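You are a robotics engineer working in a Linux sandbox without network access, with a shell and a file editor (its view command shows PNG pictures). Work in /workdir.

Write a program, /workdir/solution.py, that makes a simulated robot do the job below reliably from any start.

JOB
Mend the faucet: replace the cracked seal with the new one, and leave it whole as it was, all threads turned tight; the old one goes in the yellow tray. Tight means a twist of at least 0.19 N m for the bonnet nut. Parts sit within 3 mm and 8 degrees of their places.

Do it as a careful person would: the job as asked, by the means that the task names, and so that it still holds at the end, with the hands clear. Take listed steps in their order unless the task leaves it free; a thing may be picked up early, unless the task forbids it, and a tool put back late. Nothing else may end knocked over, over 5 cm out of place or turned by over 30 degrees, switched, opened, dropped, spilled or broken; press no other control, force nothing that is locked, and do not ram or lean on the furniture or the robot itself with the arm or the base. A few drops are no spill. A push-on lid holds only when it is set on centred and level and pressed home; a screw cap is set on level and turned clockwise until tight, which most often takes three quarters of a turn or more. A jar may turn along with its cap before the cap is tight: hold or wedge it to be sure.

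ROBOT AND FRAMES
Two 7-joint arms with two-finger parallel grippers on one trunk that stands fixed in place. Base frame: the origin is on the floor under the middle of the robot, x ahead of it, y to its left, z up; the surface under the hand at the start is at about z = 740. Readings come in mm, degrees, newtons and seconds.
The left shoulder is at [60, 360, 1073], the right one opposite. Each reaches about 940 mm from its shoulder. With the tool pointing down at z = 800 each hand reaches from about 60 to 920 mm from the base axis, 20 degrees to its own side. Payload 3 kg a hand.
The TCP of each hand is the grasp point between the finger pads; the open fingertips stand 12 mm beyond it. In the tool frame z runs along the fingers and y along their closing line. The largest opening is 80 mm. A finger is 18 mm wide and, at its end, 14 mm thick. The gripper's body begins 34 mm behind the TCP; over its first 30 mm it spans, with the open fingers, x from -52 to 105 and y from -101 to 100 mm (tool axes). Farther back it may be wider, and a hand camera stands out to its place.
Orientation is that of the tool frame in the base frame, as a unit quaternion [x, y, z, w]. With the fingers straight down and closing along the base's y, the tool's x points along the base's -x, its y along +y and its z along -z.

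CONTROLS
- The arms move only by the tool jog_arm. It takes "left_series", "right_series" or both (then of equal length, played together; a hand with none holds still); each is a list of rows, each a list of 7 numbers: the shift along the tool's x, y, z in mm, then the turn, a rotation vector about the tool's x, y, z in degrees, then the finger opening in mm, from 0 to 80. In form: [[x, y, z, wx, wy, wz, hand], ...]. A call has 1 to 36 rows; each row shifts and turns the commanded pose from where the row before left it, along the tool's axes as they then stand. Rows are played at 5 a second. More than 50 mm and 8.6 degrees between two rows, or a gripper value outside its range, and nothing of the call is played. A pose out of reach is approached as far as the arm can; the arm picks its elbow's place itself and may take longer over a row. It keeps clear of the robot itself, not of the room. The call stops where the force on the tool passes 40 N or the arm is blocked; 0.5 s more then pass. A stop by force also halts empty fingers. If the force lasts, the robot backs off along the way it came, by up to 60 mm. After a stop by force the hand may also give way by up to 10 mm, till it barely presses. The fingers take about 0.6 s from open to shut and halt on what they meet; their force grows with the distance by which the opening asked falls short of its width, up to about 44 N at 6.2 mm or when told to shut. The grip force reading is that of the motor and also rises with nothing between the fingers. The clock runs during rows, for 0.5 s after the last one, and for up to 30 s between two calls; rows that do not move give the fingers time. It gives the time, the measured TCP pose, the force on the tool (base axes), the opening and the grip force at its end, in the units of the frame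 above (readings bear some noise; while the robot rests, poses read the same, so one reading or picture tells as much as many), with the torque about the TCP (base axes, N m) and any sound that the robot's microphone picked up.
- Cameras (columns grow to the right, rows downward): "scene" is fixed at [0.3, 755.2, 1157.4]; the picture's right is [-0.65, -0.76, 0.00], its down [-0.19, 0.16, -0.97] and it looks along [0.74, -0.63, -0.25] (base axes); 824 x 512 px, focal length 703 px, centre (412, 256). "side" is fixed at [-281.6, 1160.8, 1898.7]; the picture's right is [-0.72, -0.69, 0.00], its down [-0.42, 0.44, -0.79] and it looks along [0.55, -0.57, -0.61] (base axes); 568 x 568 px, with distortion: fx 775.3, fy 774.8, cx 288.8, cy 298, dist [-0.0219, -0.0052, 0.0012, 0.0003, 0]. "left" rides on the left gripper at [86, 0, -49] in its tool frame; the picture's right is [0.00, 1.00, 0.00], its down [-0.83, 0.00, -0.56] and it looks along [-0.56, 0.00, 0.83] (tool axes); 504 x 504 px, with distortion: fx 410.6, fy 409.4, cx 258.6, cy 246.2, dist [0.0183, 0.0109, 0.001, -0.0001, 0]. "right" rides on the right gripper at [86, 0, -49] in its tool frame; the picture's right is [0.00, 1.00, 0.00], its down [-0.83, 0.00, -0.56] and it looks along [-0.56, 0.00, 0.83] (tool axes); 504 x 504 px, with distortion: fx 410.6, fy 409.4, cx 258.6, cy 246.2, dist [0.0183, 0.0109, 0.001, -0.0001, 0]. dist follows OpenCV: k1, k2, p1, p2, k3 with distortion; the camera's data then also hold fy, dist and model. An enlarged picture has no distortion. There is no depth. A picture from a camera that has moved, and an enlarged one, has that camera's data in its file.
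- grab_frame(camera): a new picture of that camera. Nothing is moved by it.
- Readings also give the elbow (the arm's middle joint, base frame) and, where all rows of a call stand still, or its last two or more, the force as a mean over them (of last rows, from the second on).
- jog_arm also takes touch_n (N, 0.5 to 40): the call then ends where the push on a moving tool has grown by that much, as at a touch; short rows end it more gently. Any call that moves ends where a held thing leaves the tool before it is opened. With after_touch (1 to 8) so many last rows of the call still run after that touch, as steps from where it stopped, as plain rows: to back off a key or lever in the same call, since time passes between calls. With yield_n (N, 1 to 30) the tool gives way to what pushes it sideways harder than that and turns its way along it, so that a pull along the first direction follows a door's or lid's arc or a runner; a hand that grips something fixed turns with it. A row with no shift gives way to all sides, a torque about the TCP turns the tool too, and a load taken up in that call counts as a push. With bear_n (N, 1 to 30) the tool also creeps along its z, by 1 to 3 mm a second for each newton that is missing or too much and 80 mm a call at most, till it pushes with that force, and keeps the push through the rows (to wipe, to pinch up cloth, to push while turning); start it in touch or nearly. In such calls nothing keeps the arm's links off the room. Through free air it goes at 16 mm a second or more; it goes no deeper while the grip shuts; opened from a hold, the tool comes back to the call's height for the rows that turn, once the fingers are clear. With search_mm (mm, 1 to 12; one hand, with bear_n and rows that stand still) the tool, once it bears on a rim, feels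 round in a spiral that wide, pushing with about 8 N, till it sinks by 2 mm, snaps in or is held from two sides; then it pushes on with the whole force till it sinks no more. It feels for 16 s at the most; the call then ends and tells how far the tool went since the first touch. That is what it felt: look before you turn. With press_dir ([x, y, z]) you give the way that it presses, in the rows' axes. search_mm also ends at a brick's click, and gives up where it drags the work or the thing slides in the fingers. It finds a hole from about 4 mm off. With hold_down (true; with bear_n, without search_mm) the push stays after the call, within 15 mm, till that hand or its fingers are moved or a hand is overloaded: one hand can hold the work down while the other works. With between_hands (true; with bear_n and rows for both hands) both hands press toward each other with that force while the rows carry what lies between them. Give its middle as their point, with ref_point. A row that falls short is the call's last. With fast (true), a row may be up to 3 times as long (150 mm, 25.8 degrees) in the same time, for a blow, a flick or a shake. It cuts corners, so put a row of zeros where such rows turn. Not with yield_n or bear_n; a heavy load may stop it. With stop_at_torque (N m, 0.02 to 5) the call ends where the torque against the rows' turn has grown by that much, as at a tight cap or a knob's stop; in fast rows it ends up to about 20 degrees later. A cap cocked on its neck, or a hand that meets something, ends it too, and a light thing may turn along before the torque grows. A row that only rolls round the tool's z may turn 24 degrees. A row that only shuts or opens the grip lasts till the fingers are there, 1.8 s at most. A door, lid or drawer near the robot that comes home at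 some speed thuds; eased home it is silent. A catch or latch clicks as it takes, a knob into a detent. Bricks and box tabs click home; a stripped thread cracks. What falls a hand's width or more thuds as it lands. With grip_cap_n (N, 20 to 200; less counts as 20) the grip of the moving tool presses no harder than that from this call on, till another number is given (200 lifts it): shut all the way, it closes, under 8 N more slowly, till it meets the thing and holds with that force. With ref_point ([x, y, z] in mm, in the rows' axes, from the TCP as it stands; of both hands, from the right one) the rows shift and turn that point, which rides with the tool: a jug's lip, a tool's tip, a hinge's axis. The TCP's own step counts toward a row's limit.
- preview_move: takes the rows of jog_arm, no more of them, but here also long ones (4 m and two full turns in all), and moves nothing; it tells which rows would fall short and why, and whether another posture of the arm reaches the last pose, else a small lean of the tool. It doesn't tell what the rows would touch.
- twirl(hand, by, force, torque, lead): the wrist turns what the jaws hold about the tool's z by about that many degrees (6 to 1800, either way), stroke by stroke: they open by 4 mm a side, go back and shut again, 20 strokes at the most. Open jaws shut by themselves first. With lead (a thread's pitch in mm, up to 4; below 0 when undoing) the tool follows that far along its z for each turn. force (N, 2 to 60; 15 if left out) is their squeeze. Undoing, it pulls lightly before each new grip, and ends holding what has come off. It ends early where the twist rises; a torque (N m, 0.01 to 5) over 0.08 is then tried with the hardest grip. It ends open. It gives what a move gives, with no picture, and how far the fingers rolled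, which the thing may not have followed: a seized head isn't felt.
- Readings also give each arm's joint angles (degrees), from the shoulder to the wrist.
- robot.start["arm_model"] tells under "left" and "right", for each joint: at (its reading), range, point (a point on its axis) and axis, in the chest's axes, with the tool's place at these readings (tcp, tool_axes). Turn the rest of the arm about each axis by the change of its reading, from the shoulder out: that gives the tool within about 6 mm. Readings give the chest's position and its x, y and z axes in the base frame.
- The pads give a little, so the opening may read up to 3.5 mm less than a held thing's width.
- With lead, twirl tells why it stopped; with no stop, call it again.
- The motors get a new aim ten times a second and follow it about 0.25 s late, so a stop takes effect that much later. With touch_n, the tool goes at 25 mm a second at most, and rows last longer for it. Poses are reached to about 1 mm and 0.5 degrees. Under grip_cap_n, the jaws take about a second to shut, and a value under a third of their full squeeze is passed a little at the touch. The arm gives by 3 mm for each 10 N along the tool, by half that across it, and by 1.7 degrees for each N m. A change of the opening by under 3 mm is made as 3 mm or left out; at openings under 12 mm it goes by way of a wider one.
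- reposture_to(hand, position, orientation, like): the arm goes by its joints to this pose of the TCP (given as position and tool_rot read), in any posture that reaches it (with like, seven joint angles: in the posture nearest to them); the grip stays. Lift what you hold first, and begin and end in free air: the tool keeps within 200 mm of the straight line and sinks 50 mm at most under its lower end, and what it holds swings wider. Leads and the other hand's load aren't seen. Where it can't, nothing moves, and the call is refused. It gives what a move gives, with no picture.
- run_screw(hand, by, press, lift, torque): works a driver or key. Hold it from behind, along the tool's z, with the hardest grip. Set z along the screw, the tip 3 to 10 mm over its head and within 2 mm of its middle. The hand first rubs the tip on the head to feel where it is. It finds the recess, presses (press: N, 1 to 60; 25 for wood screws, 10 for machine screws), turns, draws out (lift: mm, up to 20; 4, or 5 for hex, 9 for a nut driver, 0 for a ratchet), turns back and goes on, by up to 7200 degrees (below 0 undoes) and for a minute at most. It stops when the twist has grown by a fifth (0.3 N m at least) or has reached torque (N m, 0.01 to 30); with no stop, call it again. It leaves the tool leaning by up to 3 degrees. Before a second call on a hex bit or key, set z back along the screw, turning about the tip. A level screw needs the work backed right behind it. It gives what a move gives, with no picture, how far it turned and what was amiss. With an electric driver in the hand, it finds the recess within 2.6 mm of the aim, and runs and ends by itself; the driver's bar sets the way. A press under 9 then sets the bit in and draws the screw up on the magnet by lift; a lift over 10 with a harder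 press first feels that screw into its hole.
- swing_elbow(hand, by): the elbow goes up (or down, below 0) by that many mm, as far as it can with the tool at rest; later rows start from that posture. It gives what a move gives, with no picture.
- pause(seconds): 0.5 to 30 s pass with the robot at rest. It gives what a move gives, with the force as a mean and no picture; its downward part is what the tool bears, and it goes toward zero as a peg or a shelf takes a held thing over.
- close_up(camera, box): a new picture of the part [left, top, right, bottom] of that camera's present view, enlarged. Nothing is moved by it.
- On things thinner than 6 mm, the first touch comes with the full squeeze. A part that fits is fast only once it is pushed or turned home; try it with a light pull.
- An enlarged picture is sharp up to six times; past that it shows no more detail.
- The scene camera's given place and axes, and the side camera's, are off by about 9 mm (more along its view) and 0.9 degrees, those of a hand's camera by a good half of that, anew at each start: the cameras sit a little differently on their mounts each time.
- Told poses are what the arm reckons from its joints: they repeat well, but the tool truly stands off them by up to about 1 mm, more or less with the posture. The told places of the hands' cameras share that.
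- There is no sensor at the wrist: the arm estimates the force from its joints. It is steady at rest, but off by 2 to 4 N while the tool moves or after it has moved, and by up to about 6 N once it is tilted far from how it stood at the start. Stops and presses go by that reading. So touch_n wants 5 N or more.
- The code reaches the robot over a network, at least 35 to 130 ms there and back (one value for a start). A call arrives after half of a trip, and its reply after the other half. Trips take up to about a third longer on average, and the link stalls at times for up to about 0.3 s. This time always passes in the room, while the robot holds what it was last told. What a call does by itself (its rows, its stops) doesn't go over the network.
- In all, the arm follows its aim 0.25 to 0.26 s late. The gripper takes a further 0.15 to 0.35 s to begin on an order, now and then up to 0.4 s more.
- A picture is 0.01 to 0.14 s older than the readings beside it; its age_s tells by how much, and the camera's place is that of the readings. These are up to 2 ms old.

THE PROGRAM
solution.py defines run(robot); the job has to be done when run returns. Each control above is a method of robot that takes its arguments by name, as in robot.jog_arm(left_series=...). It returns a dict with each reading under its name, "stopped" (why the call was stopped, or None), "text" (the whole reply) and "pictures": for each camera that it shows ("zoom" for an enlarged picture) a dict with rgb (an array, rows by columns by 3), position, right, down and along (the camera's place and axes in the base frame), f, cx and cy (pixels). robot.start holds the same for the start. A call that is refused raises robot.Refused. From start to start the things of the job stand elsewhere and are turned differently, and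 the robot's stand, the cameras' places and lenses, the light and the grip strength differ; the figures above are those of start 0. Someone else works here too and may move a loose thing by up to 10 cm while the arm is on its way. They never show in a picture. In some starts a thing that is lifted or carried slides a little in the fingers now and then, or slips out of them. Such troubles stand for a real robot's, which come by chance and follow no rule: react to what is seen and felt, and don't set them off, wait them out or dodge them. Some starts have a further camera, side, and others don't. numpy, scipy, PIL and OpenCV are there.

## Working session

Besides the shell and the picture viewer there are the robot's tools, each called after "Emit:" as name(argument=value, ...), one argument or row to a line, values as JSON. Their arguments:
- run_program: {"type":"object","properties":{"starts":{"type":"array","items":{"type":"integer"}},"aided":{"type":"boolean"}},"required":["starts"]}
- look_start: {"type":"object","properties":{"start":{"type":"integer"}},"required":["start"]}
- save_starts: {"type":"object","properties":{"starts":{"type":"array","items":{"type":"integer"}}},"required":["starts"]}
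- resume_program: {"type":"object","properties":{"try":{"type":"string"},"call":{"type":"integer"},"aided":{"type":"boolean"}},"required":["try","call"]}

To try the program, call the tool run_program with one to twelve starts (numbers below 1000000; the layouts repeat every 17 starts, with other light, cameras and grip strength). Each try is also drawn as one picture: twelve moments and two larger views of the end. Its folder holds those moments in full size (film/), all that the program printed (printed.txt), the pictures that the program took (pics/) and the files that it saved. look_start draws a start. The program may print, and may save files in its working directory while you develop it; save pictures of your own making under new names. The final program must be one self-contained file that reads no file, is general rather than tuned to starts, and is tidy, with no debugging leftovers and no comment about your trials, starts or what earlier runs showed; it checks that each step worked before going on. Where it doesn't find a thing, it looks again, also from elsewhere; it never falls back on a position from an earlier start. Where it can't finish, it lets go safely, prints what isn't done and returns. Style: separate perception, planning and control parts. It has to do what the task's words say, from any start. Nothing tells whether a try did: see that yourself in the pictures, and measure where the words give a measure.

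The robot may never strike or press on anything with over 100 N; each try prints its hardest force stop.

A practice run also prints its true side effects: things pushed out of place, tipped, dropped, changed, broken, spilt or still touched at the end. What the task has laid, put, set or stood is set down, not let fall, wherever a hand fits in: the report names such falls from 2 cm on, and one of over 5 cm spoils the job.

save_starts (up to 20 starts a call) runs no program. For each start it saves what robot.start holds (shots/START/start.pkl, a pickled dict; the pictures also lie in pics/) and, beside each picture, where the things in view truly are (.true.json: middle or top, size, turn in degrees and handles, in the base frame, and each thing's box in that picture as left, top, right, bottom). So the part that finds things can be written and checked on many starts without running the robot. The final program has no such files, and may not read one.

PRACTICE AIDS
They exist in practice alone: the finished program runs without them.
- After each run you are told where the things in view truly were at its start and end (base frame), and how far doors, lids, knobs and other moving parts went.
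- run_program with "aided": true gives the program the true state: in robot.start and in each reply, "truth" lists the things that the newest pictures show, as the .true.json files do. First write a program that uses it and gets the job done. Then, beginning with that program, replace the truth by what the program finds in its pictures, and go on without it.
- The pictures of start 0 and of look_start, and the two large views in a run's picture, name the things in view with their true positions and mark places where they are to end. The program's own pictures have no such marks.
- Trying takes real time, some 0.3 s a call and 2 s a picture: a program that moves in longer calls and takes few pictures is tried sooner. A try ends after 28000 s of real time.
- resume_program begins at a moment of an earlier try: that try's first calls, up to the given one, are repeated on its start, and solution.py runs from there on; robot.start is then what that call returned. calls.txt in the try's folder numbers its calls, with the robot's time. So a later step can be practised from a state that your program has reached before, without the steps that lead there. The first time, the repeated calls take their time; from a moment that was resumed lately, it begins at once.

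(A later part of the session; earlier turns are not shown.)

```bash
cd /workdir && cat src/30_perception.py
```

```text
# ---------------------------------------------------------------- perception

# Each colour's range of greenness and of warmth, as log ratios counted from the table's own.
COLOURS = {
    "table": ((-0.045, 0.2), (-0.2, 0.25)),
    "grey": ((-0.25, -0.05), (-0.17, 0.33)),
    "navy": ((-0.25, 0.0), (-0.7, -0.13)),
    "blue": ((-0.3, 0.4), (-4.0, -0.55)),
    "red": ((-3.0, -0.35), (0.4, 4.0)),
    "brown": ((-0.25, 0.03), (0.3, 1.1)),
    "brass": ((0.06, 2.0), (0.5, 4.0)),
}
SHADES = {**{name: name for name in COLOURS}, "chrome": "grey"}
NUMBERS = {name: list(COLOURS).index(shade) for name, shade in SHADES.items()}


class Camera:
    """A hand's camera: how it sits off its told place, and the tint in which it shows the table."""

    def __init__(self):
        self.mount, self.cast = Pose(), None

    def balance(self, tints):
        """Takes the cast out of a picture's tints; the first picture has to show mostly table."""
        if self.cast is None:
            pixels = tints.reshape(-1, 2)
            self.cast = np.median(pixels[pixels[:, 0] > np.percentile(pixels[:, 0], 30)], axis=0)
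        return tints - self.cast


class View:
    """One picture freed of distortion, its camera's pose, and the fingers that stand in it."""

    def __init__(self, picture, camera, fingers=()):
        self.focus = np.array([picture["f"], picture.get("fy", picture["f"])])
        self.centre = np.array([picture["cx"], picture["cy"]])
        axes = np.transpose([picture["right"], picture["down"], picture["along"]])
        self.told = Pose(picture["position"], Rotation.from_matrix(axes).as_matrix())
        self.camera, self.fingers = self.told @ camera.mount, list(fingers)
        lens = np.eye(3)
        lens[[0, 1], [0, 1]], lens[:2, 2] = self.focus, self.centre
        rgb = cv2.undistort(np.float32(picture["rgb"]), lens, np.array(picture.get("dist", [0.0] * 5)))
        self.size = np.array(rgb.shape[1::-1])
        self.image = cv2.GaussianBlur(np.log(rgb + 30), (0, 0), 0.8)
        red, green, blue = cv2.split(np.log(cv2.GaussianBlur(rgb, (0, 0), 1.5) + 4))
        self.tints = camera.balance(np.dstack([green - (red + blue) / 2, red - blue]))
        hidden = [self.cover(pose.carry(solid.corners)) for shape, pose in self.fingers for solid in shape.solids]
        self.colours = {name: self.likeness(*ranges) * ~np.any(hidden, axis=0) for name, ranges in COLOURS.items()}

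    def likeness(self, greenness, warmth):
        """For each pixel, from 1 (well within these ranges) to -1."""
        low, high = np.transpose([greenness, warmth])
        within = np.minimum(self.tints - low, high - self.tints) / (0.02, 0.08)
        return np.float32(within.min(2).clip(-1, 1))

    def project(self, points):
        """The pixels of points, and how many pixels a millimetre spans there."""
        local = self.camera.local(points)
        depth = np.maximum(local[..., 2], 1e-3)
        return local[..., :2] / depth[..., None] * self.focus + self.centre, self.focus[0] / depth

    def holds(self, pixels):
        return ((pixels > 5) & (pixels < self.size - 6)).all(-1)

    def cover(self, corners):
        """The pixels that a convex solid with these corners covers, and a few more round them."""
        ahead = self.camera.local(corners)[:, 2] - 15
        front, back = corners[ahead > 0], corners[ahead <= 0]
        share = ahead[ahead > 0, None] / (ahead[ahead > 0, None] - ahead[ahead <= 0])
        cuts = front[:, None] + share[..., None] * (back - front[:, None])
        mask = np.zeros(self.size[::-1], np.uint8)
        if len(front):
            hull = cv2.convexHull(np.int32(self.project(np.vstack([front, *cuts]))[0]))
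            cv2.polylines(cv2.fillConvexPoly(mask, hull, 1), [hull], True, 1, 9)
        return mask > 0

    def nearest(self, things, rays):
        """How far each ray runs till it meets a finger or one of the placed shapes."""
        runs = [shape.hit(pose, self.camera.p, rays)[0] for shape, pose in [*self.fingers, *things]]
        return np.min([np.full(len(rays), np.inf), *runs], axis=0)


def sample(image, pixels):
    pixels = np.float32(pixels)
    return cv2.remap(image, pixels[..., 0], pixels[..., 1], cv2.INTER_LINEAR, borderMode=cv2.BORDER_REPLICATE)


class Outline:
    """A shape's visible edges in a view, each point paired with the sharp edge nearest to it."""

    def __init__(self, view, shape, pose, others, reach):
        points, directions = shape.edges(pose, view.camera.p)
        sight = pose.carry(points) - view.camera.p
        pixels, scale = view.project(pose.carry(points))
        seen = view.holds(pixels)
        seen[seen] = (view.nearest([(shape, pose), *others], unit(sight[seen]))
                      > np.linalg.norm(sight[seen], axis=1) - 0.5)
        self.view, self.points = view, points[seen]
        pixels, scale = pixels[seen], scale[seen]
        along = unit(view.project(pose.carry(self.points + directions[seen]))[0] - pixels)
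        self.normals = along[:, ::-1] * (1, -1)
        self.targets, self.weights = pixels, np.zeros(len(pixels))
        if len(pixels):
            spread = np.maximum(reach * scale, 1.5)
            offsets, self.weights = self.search(pixels, along, spread)
            self.targets = pixels + self.normals * offsets[:, None]
        self.grain = np.maximum(0.15 * scale, 0.5)

    def search(self, pixels, along, spread):
        """Looks across the edges; a shadow's soft border is told from a thing's by its width."""
        half = int(min(2.5 * spread.max(), 50)) + 6
        steps = np.arange(-half, half + 1)
        across = pixels[:, None] + self.normals[:, None] * steps[:, None]
        profiles = np.mean([sample(self.view.image, across + along[:, None] * k) for k in (-2, 0, 2)], axis=0)
        slopes = np.gradient(profiles, axis=1)
        soft = cv2.GaussianBlur(slopes, (17, 1), 4.0)
        tint = slopes - slopes.mean(2, keepdims=True)
        strength = np.linalg.norm(slopes - soft + 1.5 * tint, axis=2) * ((slopes * (slopes - soft)).sum(2) > 0)
        before, here, after = strength[:, :-2], strength[:, 1:-1], strength[:, 2:]
        merit = (here / (here + 0.04) * np.exp(-(steps[1:-1] / spread[:, None]) ** 2 / 2)
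                 * (here >= before) * (here > after) * self.view.holds(across[:, 1:-1]))
        best = np.arange(len(pixels)), merit.argmax(1)
        before, here, after = before[best], here[best], after[best]
        finer = (after - before) / (2 * np.maximum(2 * here - before - after, 1e-6))
        return steps[1:-1][best[1]] + finer.clip(-1, 1), (merit[best] > 0) * here ** 2 / (here ** 2 + 0.025 ** 2)

    def misses(self, pose):
        pixels = self.view.project(pose.carry(self.points))[0]
        return ((pixels - self.targets) * self.normals).sum(1) / self.grain


def fit_outline(views, shape, pose, slack, others=(), reaches=(3.0, 2.0, 1.2, 0.8, 0.5), axes=np.eye(3)):
    """Draws a pose onto the edges in the views; slack is how far it may shift and turn along the axes.
    Returns the pose and the share of its edges that the pictures bear out."""
    def posed(by):
        shift, twist = (by * slack).reshape(2, 3) @ axes.T
        return pose.turned(twist, pose.carry(shape.middle)).moved(shift)

    def misses(by):
        place = posed(by)
        return np.concatenate([outline.misses(place) for outline in outlines])

    change, ones = np.zeros(6), np.eye(6)
    for reach in reaches:
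        outlines = [Outline(view, shape, posed(change), others, reach) for view in views]
        trust = np.concatenate([outline.weights for outline in outlines])
        for _ in range(3):
            miss = misses(change)
            slopes = np.transpose([(misses(change + step) - miss) / 1e-3 for step in ones * 1e-3])
            weighted = slopes.T * 0.1 * trust / (1 + (miss / (3 * reach)) ** 2) ** 2
            change = change - np.linalg.solve(weighted @ slopes + ones, weighted @ miss + change)
    return posed(change), trust @ np.exp(-(misses(change) / 2.5) ** 2) / max(len(trust), 30)


def best(fits):
    return max(fits, key=lambda fit: fit[1])


class Evidence:
    """A view's colours, less what the things already known account for."""

    def __init__(self, view, known):
        self.view, self.known = view, known
        maps = {name: image.copy() for name, image in view.colours.items()}
        for shape, pose in known:
            for solid in shape.solids:
                covered = view.cover(pose.carry(solid.corners))
                names = [SHADES[solid.colour]] if solid.colour else ["grey", "navy", "brown"]
                for name in names + ["navy"] * (solid.colour == "chrome"):
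                    np.maximum(maps["table"], view.colours[name], out=maps["table"], where=covered)
                    np.minimum(maps[name], 0, out=maps[name], where=covered)
        self.maps = np.pad([maps[name] for name in COLOURS], ((0, 0), (1, 1), (1, 1)))

    def at(self, points, colours):
        """How well each point shows the colour of that number; 0 outside the picture."""
        pixels = (self.view.project(points)[0] + 1.5).clip(0, self.view.size + 1).astype(int)
        return self.maps[colours, pixels[..., 1], pixels[..., 0]]

    def merit(self, shape, pose, shifts):
        """For each shift of the pose: does the shape show its colours, with the table's round it?"""
        eye, middle = self.view.camera.p, pose.carry(shape.middle)
        pixel, scale = self.view.project(middle)
        if scale > 20 or (np.abs(pixel - self.view.centre) > self.view.size / 2 + scale * shape.radius).any():
            return np.zeros(len(shifts))
        side = np.linspace(-1.25, 1.25, 36) * shape.radius
        sheet = np.stack([*np.meshgrid(side, side), np.zeros((36, 36))], -1).reshape(-1, 3)
        rays = unit(Pose(middle, turn(swing(UP, unit(eye - middle)))).carry(sheet) - eye)
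        runs, solids, normals = shape.hit(pose, eye, rays)
        inside = np.isfinite(runs)
        around = (cv2.dilate(np.uint8(inside.reshape(36, 36)), np.ones((5, 5))).ravel() > 0) & ~inside
        runs[~inside] = np.linalg.norm(middle - eye)
        colours = np.array([solid.colour or "" for solid in shape.solids])[solids]
        mirrored = rays[:, 2] - 2 * (rays * normals).sum(1) * normals[:, 2]
        inside &= (colours != "") & ((colours != "chrome") | (mirrored > 0.15))
        weights = 0.7 * inside / max(inside.sum(), 1) + 0.3 * around / max(around.sum(), 1)
        used = np.flatnonzero(weights)
        used = used[self.view.nearest(self.known, rays[used]) > runs[used] - 8]
        numbers = [NUMBERS[colours[i] if inside[i] else "table"] for i in used]
        points = eye + rays[used] * runs[used, None]
        return self.at(points + shifts[:, None], np.array(numbers, int)) @ weights[used]


def square(half, count):
    """A level grid of shifts."""
    side = np.linspace(-half, half, count)
    return np.array([(x, y, 0) for x in side for y in side])


def level_grid(bounds, z):
    xs, ys = (np.arange(low, high, 5.0) for low, high in zip(*bounds))
    return np.stack(np.meshgrid(xs, ys, z, indexing="ij"), -1)[:, :, 0]


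def table_bounds(views):
    """The lowest and the highest x and y of the table top, as far as the views show it."""
    grid = level_grid([(0, -1200), (1500, 1200)], TABLE)
    shown = np.max([Evidence(view, []).at(grid, NUMBERS["table"]) for view in views], axis=0) > 0.5
    _, patches = cv2.connectedComponents(cv2.morphologyEx(np.uint8(shown), cv2.MORPH_OPEN, np.ones((9, 9))))
    top = grid[patches == np.bincount(patches.ravel())[1:].argmax() + 1, :2]
    return np.percentile(top, (0.3, 99.7), axis=0)


def likely_places(evidence, thing, bounds, count):
    """The places within the bounds where the most of the thing's colour is unaccounted for."""
    grid, size = level_grid(bounds, TABLE + min(thing.shape.middle[2], 40)), min(thing.shape.radius, 150)
    shown = np.max([item.at(grid, NUMBERS[thing.colour]) for item in evidence], axis=0).clip(0)
    shown = cv2.GaussianBlur(shown, (0, 0), size / 15, borderType=cv2.BORDER_CONSTANT)
    places = []
    while len(places) < count and shown.max() > 0.05:
        places.append(grid.reshape(-1, 3)[shown.argmax()])
        shown[np.linalg.norm(grid - places[-1], axis=2) < 1.2 * size] = 0
    return places


def match_colours(evidence, shape, guesses, span, turn_span):
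    """Slides and turns the guesses to where the colours agree best; gives (pose, merit), best first."""
    def slid(pose, shifts):
        merit = sum(item.merit(shape, pose, shifts) for item in evidence)
        return pose.moved(shifts[merit.argmax()]), merit.max()

    fits = sorted((slid(guess, square(span, 15)) for guess in guesses), key=lambda fit: -fit[1])[:5]
    for share in (0.5, 0.25, 0.12):
        fits = [best(slid(pose.turned(UP * angle, pose.carry(shape.middle)), square(span * share / 2, 7))
                     for angle in {-share * turn_span, 0.0, share * turn_span}) for pose, _ in fits]
    return sorted(fits, key=lambda fit: -fit[1])[:3]


def fit_thing(views, thing, guesses, slack, known):
    """The best fit of a thing from any of the guesses, turned about its axis as its marks show."""
    reaches = np.array([4.0, 2.5, 1.5, 0.9, 0.5]) * max(thing.shape.radius / 80, 1)
    pose, support = best(fit_outline(views, thing.shape, guess, slack, known, reaches) for guess in guesses)
    spins = [fit_outline(views, thing.shape, spun, slack, known, reaches[2:]) for spun in thing.spun(pose)]
    return best([(pose, support + 0.005), *spins])


def colour_merit(evidence, thing, pose):
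    return max(item.merit(thing.shape, pose, np.zeros((1, 3)))[0] for item in evidence)


def fit_resting(evidence, thing, guesses):
    """Fits a thing that rests near one of the guesses, and scores it by its edges and its colours.
    Several views may also show that a part lies propped on something."""
    views, known = [item.view for item in evidence], evidence[0].known
    slack = (5, 5, 0.5, 0.3, 0.3, 10) if abs(guesses[0].R[2, 2]) > 0.999 else (5, 5, 1.5, 5, 5, 10)
    pose, support = fit_thing(views, thing, guesses, slack, known)
    if len(views) > 1 and isinstance(thing, Part):
        propped, propped_support = fit_outline(views, thing.shape, pose, (5, 5, 4, 12, 12, 12), known, (6, 4, 2, 1, 0.5))
        if propped_support > support + 0.12 and thing.shape.lowest(propped) > TABLE - 2:
            pose, support = propped, propped_support
    return pose, support * colour_merit(evidence, thing, pose)


def identify(views, thing, known, bounds, level=TABLE):
    """Where within the bounds the thing most likely rests, and its score there."""
    evidence = [Evidence(view, known) for view in views]
    places, matches = likely_places(evidence, thing, bounds, 3), []
    for rest in thing.rests:
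        guesses = [pose for place in places for pose in thing.postures(rest, place, level)]
        matches += match_colours(evidence, thing.shape, guesses, min(0.8 * thing.shape.radius, 120), 20)
    least = 0.6 * max([merit for _, merit in matches], default=0)
    return best([(None, 0.0), *(fit_resting(evidence, thing, [pose]) for pose, merit in matches if merit > least)])


def track(view, thing, known):
    """The pose and score of a thing that should rest about where it was seen or put."""
    evidence = [Evidence(view, known)]
    nearby, _ = match_colours(evidence, thing.shape, [thing.pose], 14, 8)[0]
    return fit_resting(evidence, thing, [thing.pose, nearby])


def fit_stacked(views, part, guesses, known, slack=(0.5, 0.5, 3, 2, 2, 6)):
    """The pose and score of a part on the faucet; its score is nil where the colours speak against it."""
    pose, support = fit_thing(views, part, guesses, slack, known)
    return pose, support * (colour_merit([Evidence(view, known) for view in views], part, pose) > -0.05)


def fit_held(view, part, pose, known):
    """The pose and score of a part that should be in the fingers, but may have slid down in them.
    One picture tells little of its distance, so only a clear shift toward the camera or away is believed."""
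    guesses, axes = [pose.raised(height) for height in (0, -4, -9)], turn(UP * view.camera.heading)
    slid, free = (best(fit_outline([view], part.shape, guess, (3, play, 3, 3, 3, 5), known, axes=axes)
                       for guess in guesses) for play in (0.1, 3))
    return free if abs((free[0].p - pose.p) @ axes[:, 1]) > 2.5 and free[1] > slid[1] + 0.1 else slid


def calibrate(views, shape, pose, slack):
    """From one camera's views of an upright shape from several sides: the camera's true mount, the
    shape's pose (slack is how far it may shift), and how well the pictures bear them out."""
    def posed(by):
        mount = Pose(by[:3] * (4, 4, 6), turn(by[3:6] * 0.45))
        return mount, pose.turned(UP * by[6] * slack / 3).moved((*by[7:] * slack, 0))

    def misses(by):
        mount, place = posed(by)
        return np.concatenate([by, *(weight * ((told @ mount).carry(points) - place.carry(anchors)).ravel()
                                     for told, points, weight in sightings)])

    anchors = np.array([(-40, -40, 20), (40, -40, 170), (40, 40, 20), (-40, 40, 170)])
    change = np.zeros(9)
    for _ in range(2):
        mount, place = posed(change)
        sightings = []
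        for view in views:
            view.camera = view.told @ mount
            guesses = place, match_colours([Evidence(view, [])], shape, [place], 20, 0)[0][0]
            own, support = best(fit_outline([view], shape, guess, (8, 8, 8, 0.3, 0.3, 1), (), (7, 5, 3, 2, 1.2, 0.7))
                                for guess in guesses)
            weight = 1400 * support ** 3 / np.linalg.norm(own.p - view.camera.p)
            sightings.append((view.told, view.camera.local(own.carry(anchors)), weight))
        change = least_squares(misses, change, loss="soft_l1").x
    mount, place = posed(change)
    for view in views:
        view.camera = view.told @ mount
    return mount, place, fit_outline(views, shape, place, np.zeros(6), (), [0.7])[1]
```

```bash
cd /workdir && cat src/40_planning.py src/50_control.py
```

```text
# ------------------------------------------------------------------ planning

HOVER = 45.0
LEANS = (0, 20, 35, -20, 45, -30, 52, -38, -45, 60)
SEARCHES = ((LEANS, 15), (sorted(range(-44, 61, 3), key=abs), 5))


def facing(target, heading, distance, lean):
    """The tool pose whose camera has the target in the middle of its picture."""
    pose = tool_pose(target, heading, lean)
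    return pose.moved(-pose.R @ (CAMERA + distance * np.array([-0.56, 0, 0.83])))


def backed(pose, distance=HOVER):
    return pose @ Pose((0, 0, -distance))


def fingertip_at(point, heading, lean, side):
    """The pose of the wide open hand that has the end of one finger at that point."""
    pose = tool_pose(point, heading, lean) @ Pose((9 * np.sign(lean), -47 * side, -12))
    return pose.raised(point[2] - FINGER.lowest(pose))


def fanned(step):
    """Turns from none to a half turn, to either side by turns."""
    return sorted(np.arange(step - 180, 181, step), key=abs)


class Reach:
    """One arm's build: the tool poses it can take, and the straight ways between them."""

    UPPER_ARM, FOREARM, STRETCH = 327.0, 393.0, 717.0

    def __init__(self, start, side):
        chest = Pose(start["chest position"], np.transpose(start["chest axes"]))
        self.shoulder = chest.carry(start["arm_model"][side]["point"][0])
        self.inward = 1.0 if side == "right" else -1.0
        self.middle_roll = np.mean(start["arm_model"][side]["range"][-1])
        self.rest = tool_pose(self.shoulder + (420, 30 * self.inward, 175), 180, 14)

    def middle_heading(self, point):
        return bearing(point - self.shoulder) + 180 + 45 * self.inward

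    def angles(self, pose):
        """The tool's heading, counted within the wrist's range, and its lean as a rotation vector."""
        lean, middle = swing(-UP, pose.R[:, 2]), self.middle_heading(pose.p)
        return middle + wrap(bearing(turn(-lean) @ pose.R[:, 0]) - middle), lean

    def joints(self, pose):
        """The places of the wrist and the elbow, with the elbow up."""
        along, flange = pose.R[:, 2], pose.carry((0, 0, -207))
        elbow = self.shoulder
        for _ in range(2):
            wrist = flange + 88 * unit(np.cross(np.cross(along, elbow - flange), along))
            span = np.linalg.norm(wrist - self.shoulder)
            outward = unit(wrist - self.shoulder)
            out = min((span ** 2 + self.UPPER_ARM ** 2 - self.FOREARM ** 2) / (2 * span), self.UPPER_ARM)
            elbow = (self.shoulder + out * outward
                     + np.sqrt(max(self.UPPER_ARM ** 2 - out ** 2, 0)) * unit(UP - outward * outward[2]))
        return wrist, elbow

    def roll(self, pose):
        """How far the last joint stands from the middle of its range at that tool pose."""
        return wrap(bearing(pose.local(self.joints(pose)[0])) - 45 * self.inward)

    def limbs(self, pose, gap):
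        """The shapes and poses of the arm at that tool pose; None if it cannot take the pose."""
        if (np.linalg.norm(pose.carry((0, 0, -207)) - self.shoulder) > self.STRETCH + 88
                or HAND.lowest(pose) < TABLE + 4):
            return None
        wrist, elbow = self.joints(pose)
        if not 230 < np.linalg.norm(wrist - self.shoulder) < self.STRETCH:
            return None
        along = unit(elbow - wrist)
        inner = self.inward * unit(np.cross(pose.R[:, 2], wrist - pose.p))
        limbs = [*fingers(pose, gap), (HAND, pose), (WRIST, Pose(wrist, turn(swing(UP, inner)))),
                 (FOREARM, Pose(wrist, np.transpose([inner, np.cross(along, inner), along])))]
        return limbs if min(shape.lowest(place) for shape, place in limbs) > TABLE + 0.5 else None

    def path(self, corners, step, turn_step=7.0):
        """Poses along straight legs through the corners, easing in and out of each leg."""
        poses = []
        for a, b in zip(corners, corners[1:]):
            (heading_a, lean_a), (heading_b, lean_b) = self.angles(a), self.angles(b)
            rows = max(np.linalg.norm(b.p - a.p) / step,
                       (abs(heading_b - heading_a) + np.linalg.norm(lean_b - lean_a)) / turn_step)
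            shares = np.ones(int(np.ceil(rows + 1e-6)) + (rows > 1))
            shares[[0, -1]] = 0.5
            for s in np.cumsum(shares) / shares.sum():
                level = tool_pose(a.p + s * (b.p - a.p), heading_a + s * (heading_b - heading_a))
                poses.append(level.turned(lean_a + s * (lean_b - lean_a)))
        return poses


class Planner:
    """Chooses one arm's ways, viewpoints, grasps and places, with the other arm at rest.
    A load is a part and its pose in the tool's frame."""

    def __init__(self, bench, reach, other):
        self.bench, self.reach = bench, reach
        self.other_arm, self.missed = other.limbs(other.rest, 80), []

    def handy(self, pose):
        """Whether the wrist has room to roll and to rise there, and the arm has not missed the pose before."""
        return (abs(self.reach.roll(pose)) < 155 and not any(pose.near(goal, 70, 25) for goal in self.missed)
                and np.linalg.norm((self.reach.joints(pose)[0] - self.reach.shoulder)[:2]) > 240)

    def free(self, pose, gap, load=None, margin=1.5, but=None):
        """Whether the arm can take the pose with itself and its load clear of all else."""
        limbs = self.reach.limbs(pose, gap)
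        if limbs is None:
            return False
        limbs += [(load[0].shape, pose @ load[1])] if load else []
        obstacles = self.bench.known(but) + self.other_arm
        return not any(shape.meets(place, *obstacle, margin) for shape, place in limbs for obstacle in obstacles)

    def clear_of(self, pose, gap, load):
        """The nearest pose with room round it: straight up with a load, straight back without one."""
        way = UP if load else -pose.R[:, 2]
        poses = (pose.moved(way * distance) for distance in range(0, 130, 4))
        return next((pose for pose in poses if self.free(pose, gap, load, 7)), pose.moved(way * HOVER))

    def route(self, start, goal, gap, load, distance):
        """The corners of a short, low way to the goal that keeps that distance; None if there is none."""
        @cache
        def leg(a, b):
            for pose in self.reach.path([a, b], 16.0, 9.0)[::-1]:
                room = min(np.linalg.norm(pose.p - end.p) for end in (start, goal))
                if load and load[0].shape.lowest(pose @ load[1]) < TABLE + min(room / 3, 15) - 2:
                    return False
                if not self.free(pose, gap, load, min(room / 4 - 1, distance)):
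                    return False
            return True

        def climb(way):
            """Steps upward, and aside where something overhangs."""
            for _ in range(9):
                steps = (way[-1].raised(25).moved(shift) for shift in sorted(square(18, 3), key=np.linalg.norm))
                way += islice((pose for pose in steps if leg(way[-1], pose)), 1)
            return way[1:]

        def exits(end):
            back = backed(end, 70)
            return [[], [back], climb([end]), *([end.raised(rise)] for rise in rises),
                    *([back, back.raised(rise)] for rise in rises if end.R[2, 2] > -0.99)]

        def length(corners):
            return np.linalg.norm(np.diff([corner.p for corner in corners], axis=0), axis=1).sum()

        rises = (20, 45, 75, 110, 150, 200, 260, 330)
        ways = [[start, *out, *via, *into[::-1], goal]
                for via, out, into in product(([], [self.reach.rest]), exits(start), exits(goal))]
        return next((way[1:] for way in sorted(ways, key=length) if all(map(leg, way, way[1:]))), None)

    def viewpoint(self, target, side, distances):
        """A free pose with an open sight of the target, or None; side is counted from the shoulder's."""
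        others = [(shape, place) for shape, place in self.bench.known() if np.linalg.norm((place.p - target)[:2]) > 20]
        for lean, distance in product((5, 20, -15), distances):
            pose = facing(target, bearing(self.reach.shoulder - target) + side, distance, lean)
            eye = pose.carry(CAMERA)
            runs = [shape.hit(place, eye, unit(target - eye)[None])[0][0] for shape, place in others]
            if self.handy(pose) and self.free(pose, 80, margin=20) and min(runs, default=np.inf) > distance - 15:
                return pose
        return None

    def opening(self, part, pose, grasp):
        """An opening with which the hand gets to and from that grasp of the part at that pose."""
        def passes(tool, gap):
            return (self.free(tool, gap, but=part) and not HAND.meets(tool, part.shape, pose, 1.5)
                    and not any(shape.meets(place, part.shape, pose, 0) for shape, place in fingers(tool, gap)))

        gaps = (part.opening, part.width + 11) if self.handy(grasp) else ()
        return next((gap for gap in gaps if all(passes(backed(grasp, back), gap) for back in (0, 20, HOVER))), None)

    def grasps(self, part, pose, leans=LEANS, step=15):
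        """The free grasps of a part at that pose, each with its opening, the easiest first."""
        axis, usual = pose.R[:, 2], self.bench.faucet.pose.heading
        if abs(axis[2]) < 0.9:
            headings = bearing(axis) + fanned(180)
        else:
            headings = pose.heading + fanned(90) if part is self.bench.handle else usual + fanned(step)
        return self.tried(part, pose, part.grips, [0] if part.fitted else leans, headings)

    def plain_grasps(self, part, pose):
        """The grasps that fitting takes: from straight above, and square to the part's key."""
        usual = self.bench.faucet.pose.heading
        headings = pose.heading + np.arange(0, 360, part.key) if part.key > 1 else usual + fanned(15)
        return self.tried(part, pose, part.grips[:1], [0], headings if pose.R[2, 2] > 0.99 else [])

    def tried(self, part, pose, heights, leans, headings):
        usual = self.bench.faucet.pose.heading
        headings = sorted(headings, key=lambda heading: abs(wrap(heading - usual - 3)))
        for height, lean, heading in product(heights, leans, headings):
            grasp = tool_pose(pose.carry(UP * height), heading, lean)
            grasp = grasp.raised(max(TABLE + 1.4 - FINGER.lowest(grasp), 0))
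            gap = self.opening(part, pose, grasp)
            if gap:
                yield grasp, gap

    def slides(self, part):
        """Straight shifts over the table that bring a hemmed-in part to where it can be grasped."""
        for length, way in product((25, 45, 70, 110), self.bench.faucet.pose.heading + fanned(30)):
            ahead = turn(UP * way)[:, 0]
            poses = [part.pose.moved(ahead * distance) for distance in np.linspace(8, length, 6)]
            if (not any(part.shape.meets(pose, *other, -1) for pose in poses for other in self.bench.known(but=part))
                    and all(any(self.grasps(part, poses[-1].moved(ahead * more))) for more in (0, -6))):
                yield ahead, length

    def dragging(self, part):
        """A drag with one fingertip on top of a part: the tool's first pose, the opening, and the shift."""
        above = part.pose.carry(UP * part.shape.high[2] / 2) + UP * 100
        top = above - UP * (part.shape.hit(part.pose, above, -UP[None])[0][0] - 3)
        for ahead, length in islice(self.slides(part), 6):
            for lean, offset, heading, side in product((0, 15, -15, 28), (0, 11, 19), fanned(20), (1, -1)):
                first = fingertip_at(top + ahead * offset * (0.6 if lean else 1), heading, lean, side)
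                last = first.moved(ahead * (length + 8))
                poses = chain(self.reach.path([first.raised(-3), last.raised(-3)], 12), [backed(first), backed(last)])
                if self.handy(first) and all(self.free(pose, 80, but=part) for pose in chain([first], poses)):
                    return first, 80, ahead * length
        return None

    def placing(self, load, orientation, spot):
        """The tool pose, so turned, that rests the load on the spot, with the opening to leave it by."""
        part, held = load
        tool = Pose(R=orientation)
        tool = tool.moved(spot - (tool @ held).carry(part.shape.middle))
        tool = tool.raised(spot[2] - min(part.shape.lowest(tool @ held), FINGER.lowest(tool) - 1.4))
        lifted = tool.raised(5)
        gap = self.free(lifted, part.width, load, but=part) and self.opening(part, lifted @ held, lifted)
        return (tool, gap) if gap else None

    def spots(self, part, taker):
        """Clear places on the table, those near the faucet and handy for the arms first."""
        def room(spot):
            return min(-cv2.pointPolygonTest(outline, spot[:2], True) for outline in outlines)

        def cost(spot):
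            return np.linalg.norm(spot - anchors, axis=1) @ (1, 0.3, 0.3) + 6 * max(115 - room(spot), 0)

        anchors = [self.bench.faucet.pose.p, self.reach.shoulder, taker.reach.shoulder]
        outlines = [cv2.convexHull(np.float32(pose.carry(shape.corners)[:, :2]))
                    for shape, pose in self.bench.known(but=part)]
        grid = level_grid(self.bench.bounds + [(120, 0), (0, 0)], TABLE)[::6, ::6].reshape(-1, 3)
        return sorted((spot for spot in grid if room(spot) > 70), key=cost)[:40]

    def parking(self, load, heading, taker, rest=STANDING):
        """A placing on the table in that rest; where the part is to stand, the taker has a plain grasp of it."""
        part, held = load
        up = held.R @ part.upward(rest, -held.R[2])
        if np.linalg.norm(swing(up, -UP)) > max(LEANS) + 8:
            return None
        for spot, side in product(self.spots(part, taker), fanned(45)):
            level = tool_pose(spot, heading + side)
            placing = self.placing(load, level.turned(swing(level.R @ up, UP)).R, spot)
            if placing and (rest is not STANDING or any(taker.plain_grasps(part, placing[0] @ held))):
                return placing
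        return None

    def discarding(self, load):
        """A placing in the tray, as level and as near its middle as the arm can reach."""
        shifts = sorted(product((0, 28, -28), (0, 14, -14), [4.5]), key=np.linalg.norm)
        for lean, shift, side in product((0, 15, -15, 28, 40), shifts, fanned(20)):
            spot = self.bench.tray.pose.carry(shift)
            level = tool_pose(spot, bearing(self.reach.shoulder - spot) + side, lean)
            placing = self.placing(load, level.R, spot)
            if placing and self.reach.limbs(placing[0].moved(12 * unit(spot - self.reach.shoulder)), placing[1]):
                return placing
        return None

    def seating(self, load):
        """The tool pose that has the load on its seat, turned as it fits."""
        (part, held), faucet = load, self.bench.faucet.pose
        seat = upright(faucet.carry(UP * part.seat.p[2]), faucet.heading)
        askew = wrap((seat @ held.inverse()).heading - faucet.heading)
        return seat.turned(UP * (wrap(askew, part.key) - askew)) @ held.inverse()


# ------------------------------------------------------------------- control

class Trouble(Exception):
    """A step went otherwise than planned; looking again and retrying may mend it."""


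class Arm:
    """One arm and its camera. It keeps the pose last commanded (aim) beside the measured one (pose)."""

    def __init__(self, robot, side, planner):
        self.robot, self.side, self.plan, self.reach = robot, side, planner, planner.reach
        self.camera, self.load, self.gap = Camera(), None, 80.0
        self.read(robot.start)
        self.aim = self.pose

    def read(self, reply):
        rotation = Rotation.from_quat(reply[self.side + "_tool_rot"]).as_matrix()
        self.pose = Pose(reply[self.side + "_position"], rotation)
        self.width = reply[self.side + "_finger_gap"]
        self.roll = self.reach.inward * (self.reach.middle_roll - reply[self.side + "_joint angles"][-1])
        return reply["stopped"]

    def look(self):
        picture = self.robot.grab_frame(camera=self.side)["pictures"][self.side]
        return View(picture, self.camera, fingers(self.pose, self.width))

    def play(self, poses, **options):
        """Goes through the poses, one row each; returns why it stopped early, if it did."""
        for first in range(0, len(poses), 36):
            goals = poses[first:first + 36]
            steps = [a.inverse() @ b for a, b in zip([self.aim, *goals], goals)]
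            rows = [[*step.p.tolist(), *turn_vector(step.R).tolist(), float(self.gap)] for step in steps]
            stopped = self.read(self.robot.jog_arm(**{self.side + "_series": rows}, **options))
            self.aim = self.pose if stopped else goals[-1]
            if stopped:
                if "blocked" in stopped:
                    self.plan.missed.append(poses[-1])
                return stopped
        return None

    def check_arrival(self):
        if not self.pose.near(self.aim, 6, 3):
            self.plan.missed.append(self.aim)
            self.aim = self.pose
            raise Trouble("the arm fell short of its goal")

    def move(self, *goals, step=35.0):
        """Moves through free air, and lets the aim follow what the arm then measures."""
        poses = self.reach.path([self.aim, *goals], step)
        if self.touching(self.play(poses)):
            raise Trouble(f"the {self.side} arm met something on its way")
        self.check_arrival()
        miss, twist = self.pose.p - self.aim.p, turn_vector(self.pose.R @ self.aim.R.T)
        self.aim = self.aim.turned(0.3 * twist).moved(miss * (0.8 if len(poses) * step > 80 else 0.3))

    @staticmethod
    def touching(stopped):
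        if stopped and "left the tool" in stopped:
            raise Trouble("the part slipped out of the fingers")
        return bool(stopped)

    def feel(self, goal, force, step=3.0):
        """Moves straight to the goal till it touches; returns whether it did."""
        return self.touching(self.play(self.reach.path([self.aim, goal], step), touch_n=force))

    def search(self):
        """Bears down with what it holds, and feels round in a small spiral till that sinks in."""
        self.touching(self.play([self.aim] * 3, bear_n=8, search_mm=3))
        self.aim = self.pose

    def grip(self, gap):
        """Drives the fingers to an opening and returns the one they come to.
        They can make no small step, so where they are stopped just short of it they begin anew."""
        self.gap = gap
        if self.play([self.aim] * 2):
            for self.gap in (gap + 8, gap) if 0 < self.width - gap < 3 else (gap,):
                self.play([self.aim] * 2)
        return self.width

    def twirl(self, **options):
        stopped = self.read(self.robot.twirl(hand=self.side, **options))
        self.aim, self.gap = self.pose, min(self.width, 80.0)
        return stopped or ""

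    def withdraw(self):
        """Gets the hand and its load out from between things, and unwinds a wrist that a twirl left wound up."""
        if not self.plan.free(self.aim, self.width, self.load, 4):
            self.move(self.plan.clear_of(self.aim, self.width, self.load), step=15)
        if abs(self.roll - self.reach.roll(self.aim)) > 180:
            self.play([self.aim @ upright((0, 0, 0), np.sign(self.roll) * angle) for angle in range(8, 97, 8)])

    def travel(self, goal, gap=None):
        """Goes to the goal round whatever is in the way; an empty hand opens to gap meanwhile."""
        self.withdraw()
        self.gap = gap or self.gap
        gap = self.width if self.load else max(self.gap, self.width)
        for distance, step in ((15, 25 if self.load else 35), (4, 10)):
            way = self.plan.route(self.aim, goal, gap, self.load, distance)
            if way:
                return self.move(*way, step=step)
        self.plan.missed.append(goal)
        raise Trouble(f"the {self.side} hand has no free way to its goal")
```

```bash
cd /workdir && cat src/60_skills.py
```

```text
class Skills:
    """Looking for things, taking them and setting them down, each with its checks."""

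    SEEN, FITS = 0.22, 0.45

    def __init__(self, robot):
        self.robot, self.bench = robot, Bench()
        left, right = Reach(robot.start, "left"), Reach(robot.start, "right")
        self.left = Arm(robot, "left", Planner(self.bench, left, right))
        self.right = Arm(robot, "right", Planner(self.bench, right, left))
        self.arms, self.busy = (self.left, self.right), self.left

    def go(self, arm, goal, gap=None):
        """Sends one arm to the goal, with the other at rest."""
        if self.busy is not arm:
            self.busy.travel(self.busy.reach.rest, 80)
            self.busy = arm
        arm.travel(goal, gap)

    def look_from(self, arm, pose):
        self.go(arm, pose, 80)
        return arm.look()

    def lookouts(self):
        """High poses from which the hands together see the whole table, then others at a slant."""
        middle = (self.left.reach.rest.p + self.right.reach.rest.p) / 2
        yield self.right, self.right.reach.rest
        yield self.left, self.left.reach.rest
        yield self.left, tool_pose(middle + (80, 40, 0), 180, 14)
        for side, ahead, across in product((0, 70, -70), (280, -80), (140, 420, -100, -300)):
            arm = self.left if across > 0 else self.right
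            pose = arm.plan.viewpoint(Pose(middle + (ahead, across, 0)).at_height(TABLE).p, side, (520, 430))
            if pose:
                yield arm, pose

    def close_looks(self, target, count, distances=(230, 330)):
        """So many views of the target from near by, from different sides."""
        choices = ((arm, arm.plan.viewpoint(target, side, distances)) for arm, side in product(self.arms, fanned(60)))
        return [self.look_from(*choice) for choice in islice((choice for choice in choices if choice[1]), count)]

    @staticmethod
    def recognise(fit, views, thing, *where):
        """Fits each shape that the thing may have, and leaves it with the one that fits best."""
        fits = []
        for shape in thing.shapes:
            thing.shape = shape
            fits.append((*fit(views, thing, *where), shape))
        pose, score, thing.shape = best(fits)
        return pose, score

    def find_on_faucet(self, part):
        """Looks whether a part lies on its own seat, however askew."""
        seat, known = self.bench.seat(part), self.bench.known()
        views = self.close_looks(seat.carry(part.shape.middle), 2)
        headings = np.arange(0, 360, 30) if part.period == 360 else [0]
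        guesses = [seat.raised(height).turned(UP * heading) for height in (0, 7, 14) for heading in headings]
        pose, score = self.recognise(fit_stacked, views, part, guesses, known, (2, 2, 4, 8, 8, 12))
        if score > self.FITS:
            part.found(pose, fitted=True)

    def find_on_table(self, thing):
        """Searches first round the place where the thing was lost, then all over.
        What seems to be the thing has to pass a close look."""
        bench, mistaken = self.bench, []
        first = self.close_looks(Pose(thing.middle).at_height(TABLE).p, 1, (380, 300))
        for view in chain(first, (self.look_from(arm, pose) for arm, pose in self.lookouts())):
            rough, score = self.recognise(identify, [view], thing, bench.known() + mistaken,
                                          bench.bounds - [(80, 0), (0, 0)])
            if score > self.SEEN / 2:
                mistaken.append((thing.shape, rough))
                place = rough.carry(thing.shape.middle)
                pose, score = self.recognise(identify, self.close_looks(place, 2) or [view], thing, bench.known(),
                                             place[:2] + [(-60, -60), (60, 60)], bench.level(place))
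                if score > self.SEEN * 1.2:
                    thing.found(pose)
                    return

    def find(self, thing):
        """Searches for a lost thing, first where it is more likely to have ended."""
        searches = [self.find_on_table]
        if self.bench.seat_is_open(thing):
            afar = np.linalg.norm((thing.middle - self.bench.faucet.pose.p)[:2]) > 90
            searches.insert(int(afar), self.find_on_faucet)
        for search in searches:
            search(thing)
            if thing.pose is not None:
                return
        raise Trouble(f"the {thing.name} is nowhere to be seen")

    def measure(self, view, thing, hidden=()):
        """Checks a thing's place in a view; returns by how much that had to change."""
        known, before = [*self.bench.known(but=thing), *hidden], thing.pose
        if thing.fitted:
            guesses = [before, *(self.bench.seat(thing).raised(height) for height in (0, 5, 10, 14))]
            pose, score = fit_stacked([view], thing, guesses, known)
        else:
            pose, score = track(view, thing, known)
        if score < (self.FITS if thing.fitted else self.SEEN):
            thing.lose()
            raise Trouble(f"the {thing.name} is not where it should be")
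        thing.pose = pose
        return np.linalg.norm(pose.p - before.p)

    def check_hold(self, arm):
        """Looks how the part now sits in the fingers."""
        part, held = arm.load
        pose, score = fit_held(arm.look(), part, arm.pose @ held, self.bench.known())
        touched = all(shape.meets(place, part.shape, pose, 4) for shape, place in fingers(arm.pose, arm.width))
        if score < 0.8 * self.FITS or arm.width < part.width - 6 or not touched:
            raise Trouble(f"the {part.name} is not in the fingers as it should be")
        arm.load = part, arm.pose.inverse() @ pose

    def reach_for(self, arm, part, choose):
        """Brings the open fingers round a part; choose gives the grasp for its present pose.
        A loose part has to be seen twice in the same place, since someone may be moving it."""
        choice = choose()
        for looks in range(6):
            if choice is None:
                break
            self.go(arm, backed(choice[0]), choice[1])
            steady = self.measure(arm.look(), part) < 1.5 and looks > 0 or part.fitted
            choice = choose()
            if choice and steady and backed(choice[0]).near(arm.aim, 5, 20):
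                self.go(arm, backed(choice[0], HOVER - 10), choice[1])
                if arm.feel(choice[0], 8, step=5):
                    raise Trouble(f"the fingers touched something on their way to the {part.name}")
                arm.check_arrival()
                return choice
        raise Trouble(f"the {part.name} offers no steady grasp")

    def take(self, arm, part, pull=40):
        """Closes the fingers on the part and eases it off what it rests or sticks on, or else leaves it."""
        held = arm.pose.inverse() @ part.pose
        arm.grip(part.squeeze)
        grasp, arm.load = arm.pose, (part, held)
        part.put(None)
        try:
            if abs(arm.width - part.width + 1) > 4:
                raise Trouble(f"the fingers did not close on the {part.name}")
            if arm.feel(arm.aim.raised(16), pull, step=2):
                raise Trouble(f"the {part.name} does not come away")
            self.check_hold(arm)
        except Trouble:
            with suppress(Trouble):
                arm.feel(grasp, 6)
            self.let_go(arm, part.opening)
            part.lose()
            raise

    def let_go(self, arm, gap, fitted=False):
        """Stops pressing, opens the fingers and backs off; the part is taken to stay where it was."""
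        (part, held), arm.load = arm.load, None
        part.put(arm.pose @ held, fitted)
        arm.play([arm.pose.raised(0.5)])
        arm.grip(gap)
        arm.move(backed(arm.aim), step=12)

    def set_down(self, arm, choose):
        """Lowers the load till it touches and lets go; choose gives the placing for the present hold."""
        part = arm.load[0]
        for tool, gap in filter(None, (choose() for _ in range(4))):
            held = arm.load[1]
            self.go(arm, tool.raised(25))
            self.check_hold(arm)
            if arm.load[1].near(held, 2, 4):
                arm.move(tool.raised(10), step=8)
                if arm.feel(tool.raised(-5), 6, step=2) and arm.pose.p[2] > tool.p[2] + 6:
                    raise Trouble(f"something is under the {part.name}")
                self.let_go(arm, gap)
                part.pose = part.settled(part.pose, self.bench.level(part.middle))
                self.measure(arm.look(), part)
                return
        raise Trouble(f"there is no place for the {part.name}")

    def park(self, arm, taker, rest=STANDING):
        self.set_down(arm, lambda: arm.plan.parking(arm.load, arm.aim.heading, taker.plan, rest))

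    def put_aside(self, arm):
        """Empties a hand whose hold is in doubt; what it held has to be looked for afresh."""
        part = arm.load[0]
        if arm.grip(0) > 3:
            with suppress(Trouble):
                self.check_hold(arm)
            choices = (arm.plan.parking(arm.load, arm.aim.heading, arm.plan, rest) for rest in part.rests)
            for tool, _ in islice(filter(None, choices), 1):
                self.go(arm, tool.raised(30))
        self.lower_and_leave(arm)

    def lower_and_leave(self, arm):
        """Lowers whatever is in the fingers till it bears on something, and lets go."""
        part = arm.load[0]
        if arm.width > 3:
            arm.feel(arm.aim.at_height(TABLE + 12), 8)
        self.let_go(arm, part.opening)
        part.lose()

    def drag(self, part):
        """Draws a hemmed-in part out with a fingertip."""
        arm = next((arm for arm in self.arms if not part.fitted and arm.plan.dragging(part)), None)
        if arm is None:
            part.lose()
            raise Trouble(f"neither hand can get at the {part.name}")
        first, _, shift = self.reach_for(arm, part, lambda: arm.plan.dragging(part))
        arm.feel(first.raised(-10), 5, step=1.5)
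        arm.play([arm.pose.raised(-3.5)] * 2)
        arm.feel(arm.aim.moved(shift + 8 * unit(shift)), 20)
        arm.move(backed(arm.pose), step=12)
        part.pose = part.pose.moved(shift)
        self.measure(arm.look(), part)

    def make_ready(self, part, taker):
        """Moves and turns a part, by either hand, till the taker has a plain grasp of it."""
        def choose():
            return next(((grasp, gap) for grasp, gap in arm.plan.grasps(part, part.pose, *search) if arm.plan.parking(
                (part, grasp.inverse() @ part.pose), grasp.heading, taker.plan, rest)), None)

        for _ in range(5):
            if any(taker.plan.plain_grasps(part, part.pose)):
                return
            for (search, rest), arm in product([([[0]], STANDING), *product(SEARCHES, part.rests)], self.arms):
                if choose():
                    self.reach_for(arm, part, choose)
                    self.take(arm, part)
                    self.park(arm, taker, rest)
                    break
            else:
                self.drag(part)
        raise Trouble(f"the {part.name} does not come to stand within reach")

    def reach_plainly(self, arm, part):
        self.make_ready(part, arm)
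        self.reach_for(arm, part, lambda: next(arm.plan.plain_grasps(part, part.pose), None))

    def regain(self):
        """Empties the hands and finds what was lost."""
        for arm in self.arms:
            if arm.load:
                self.put_aside(arm)
        for thing in self.bench.things:
            if thing.last_pose:
                self.find(thing)
```

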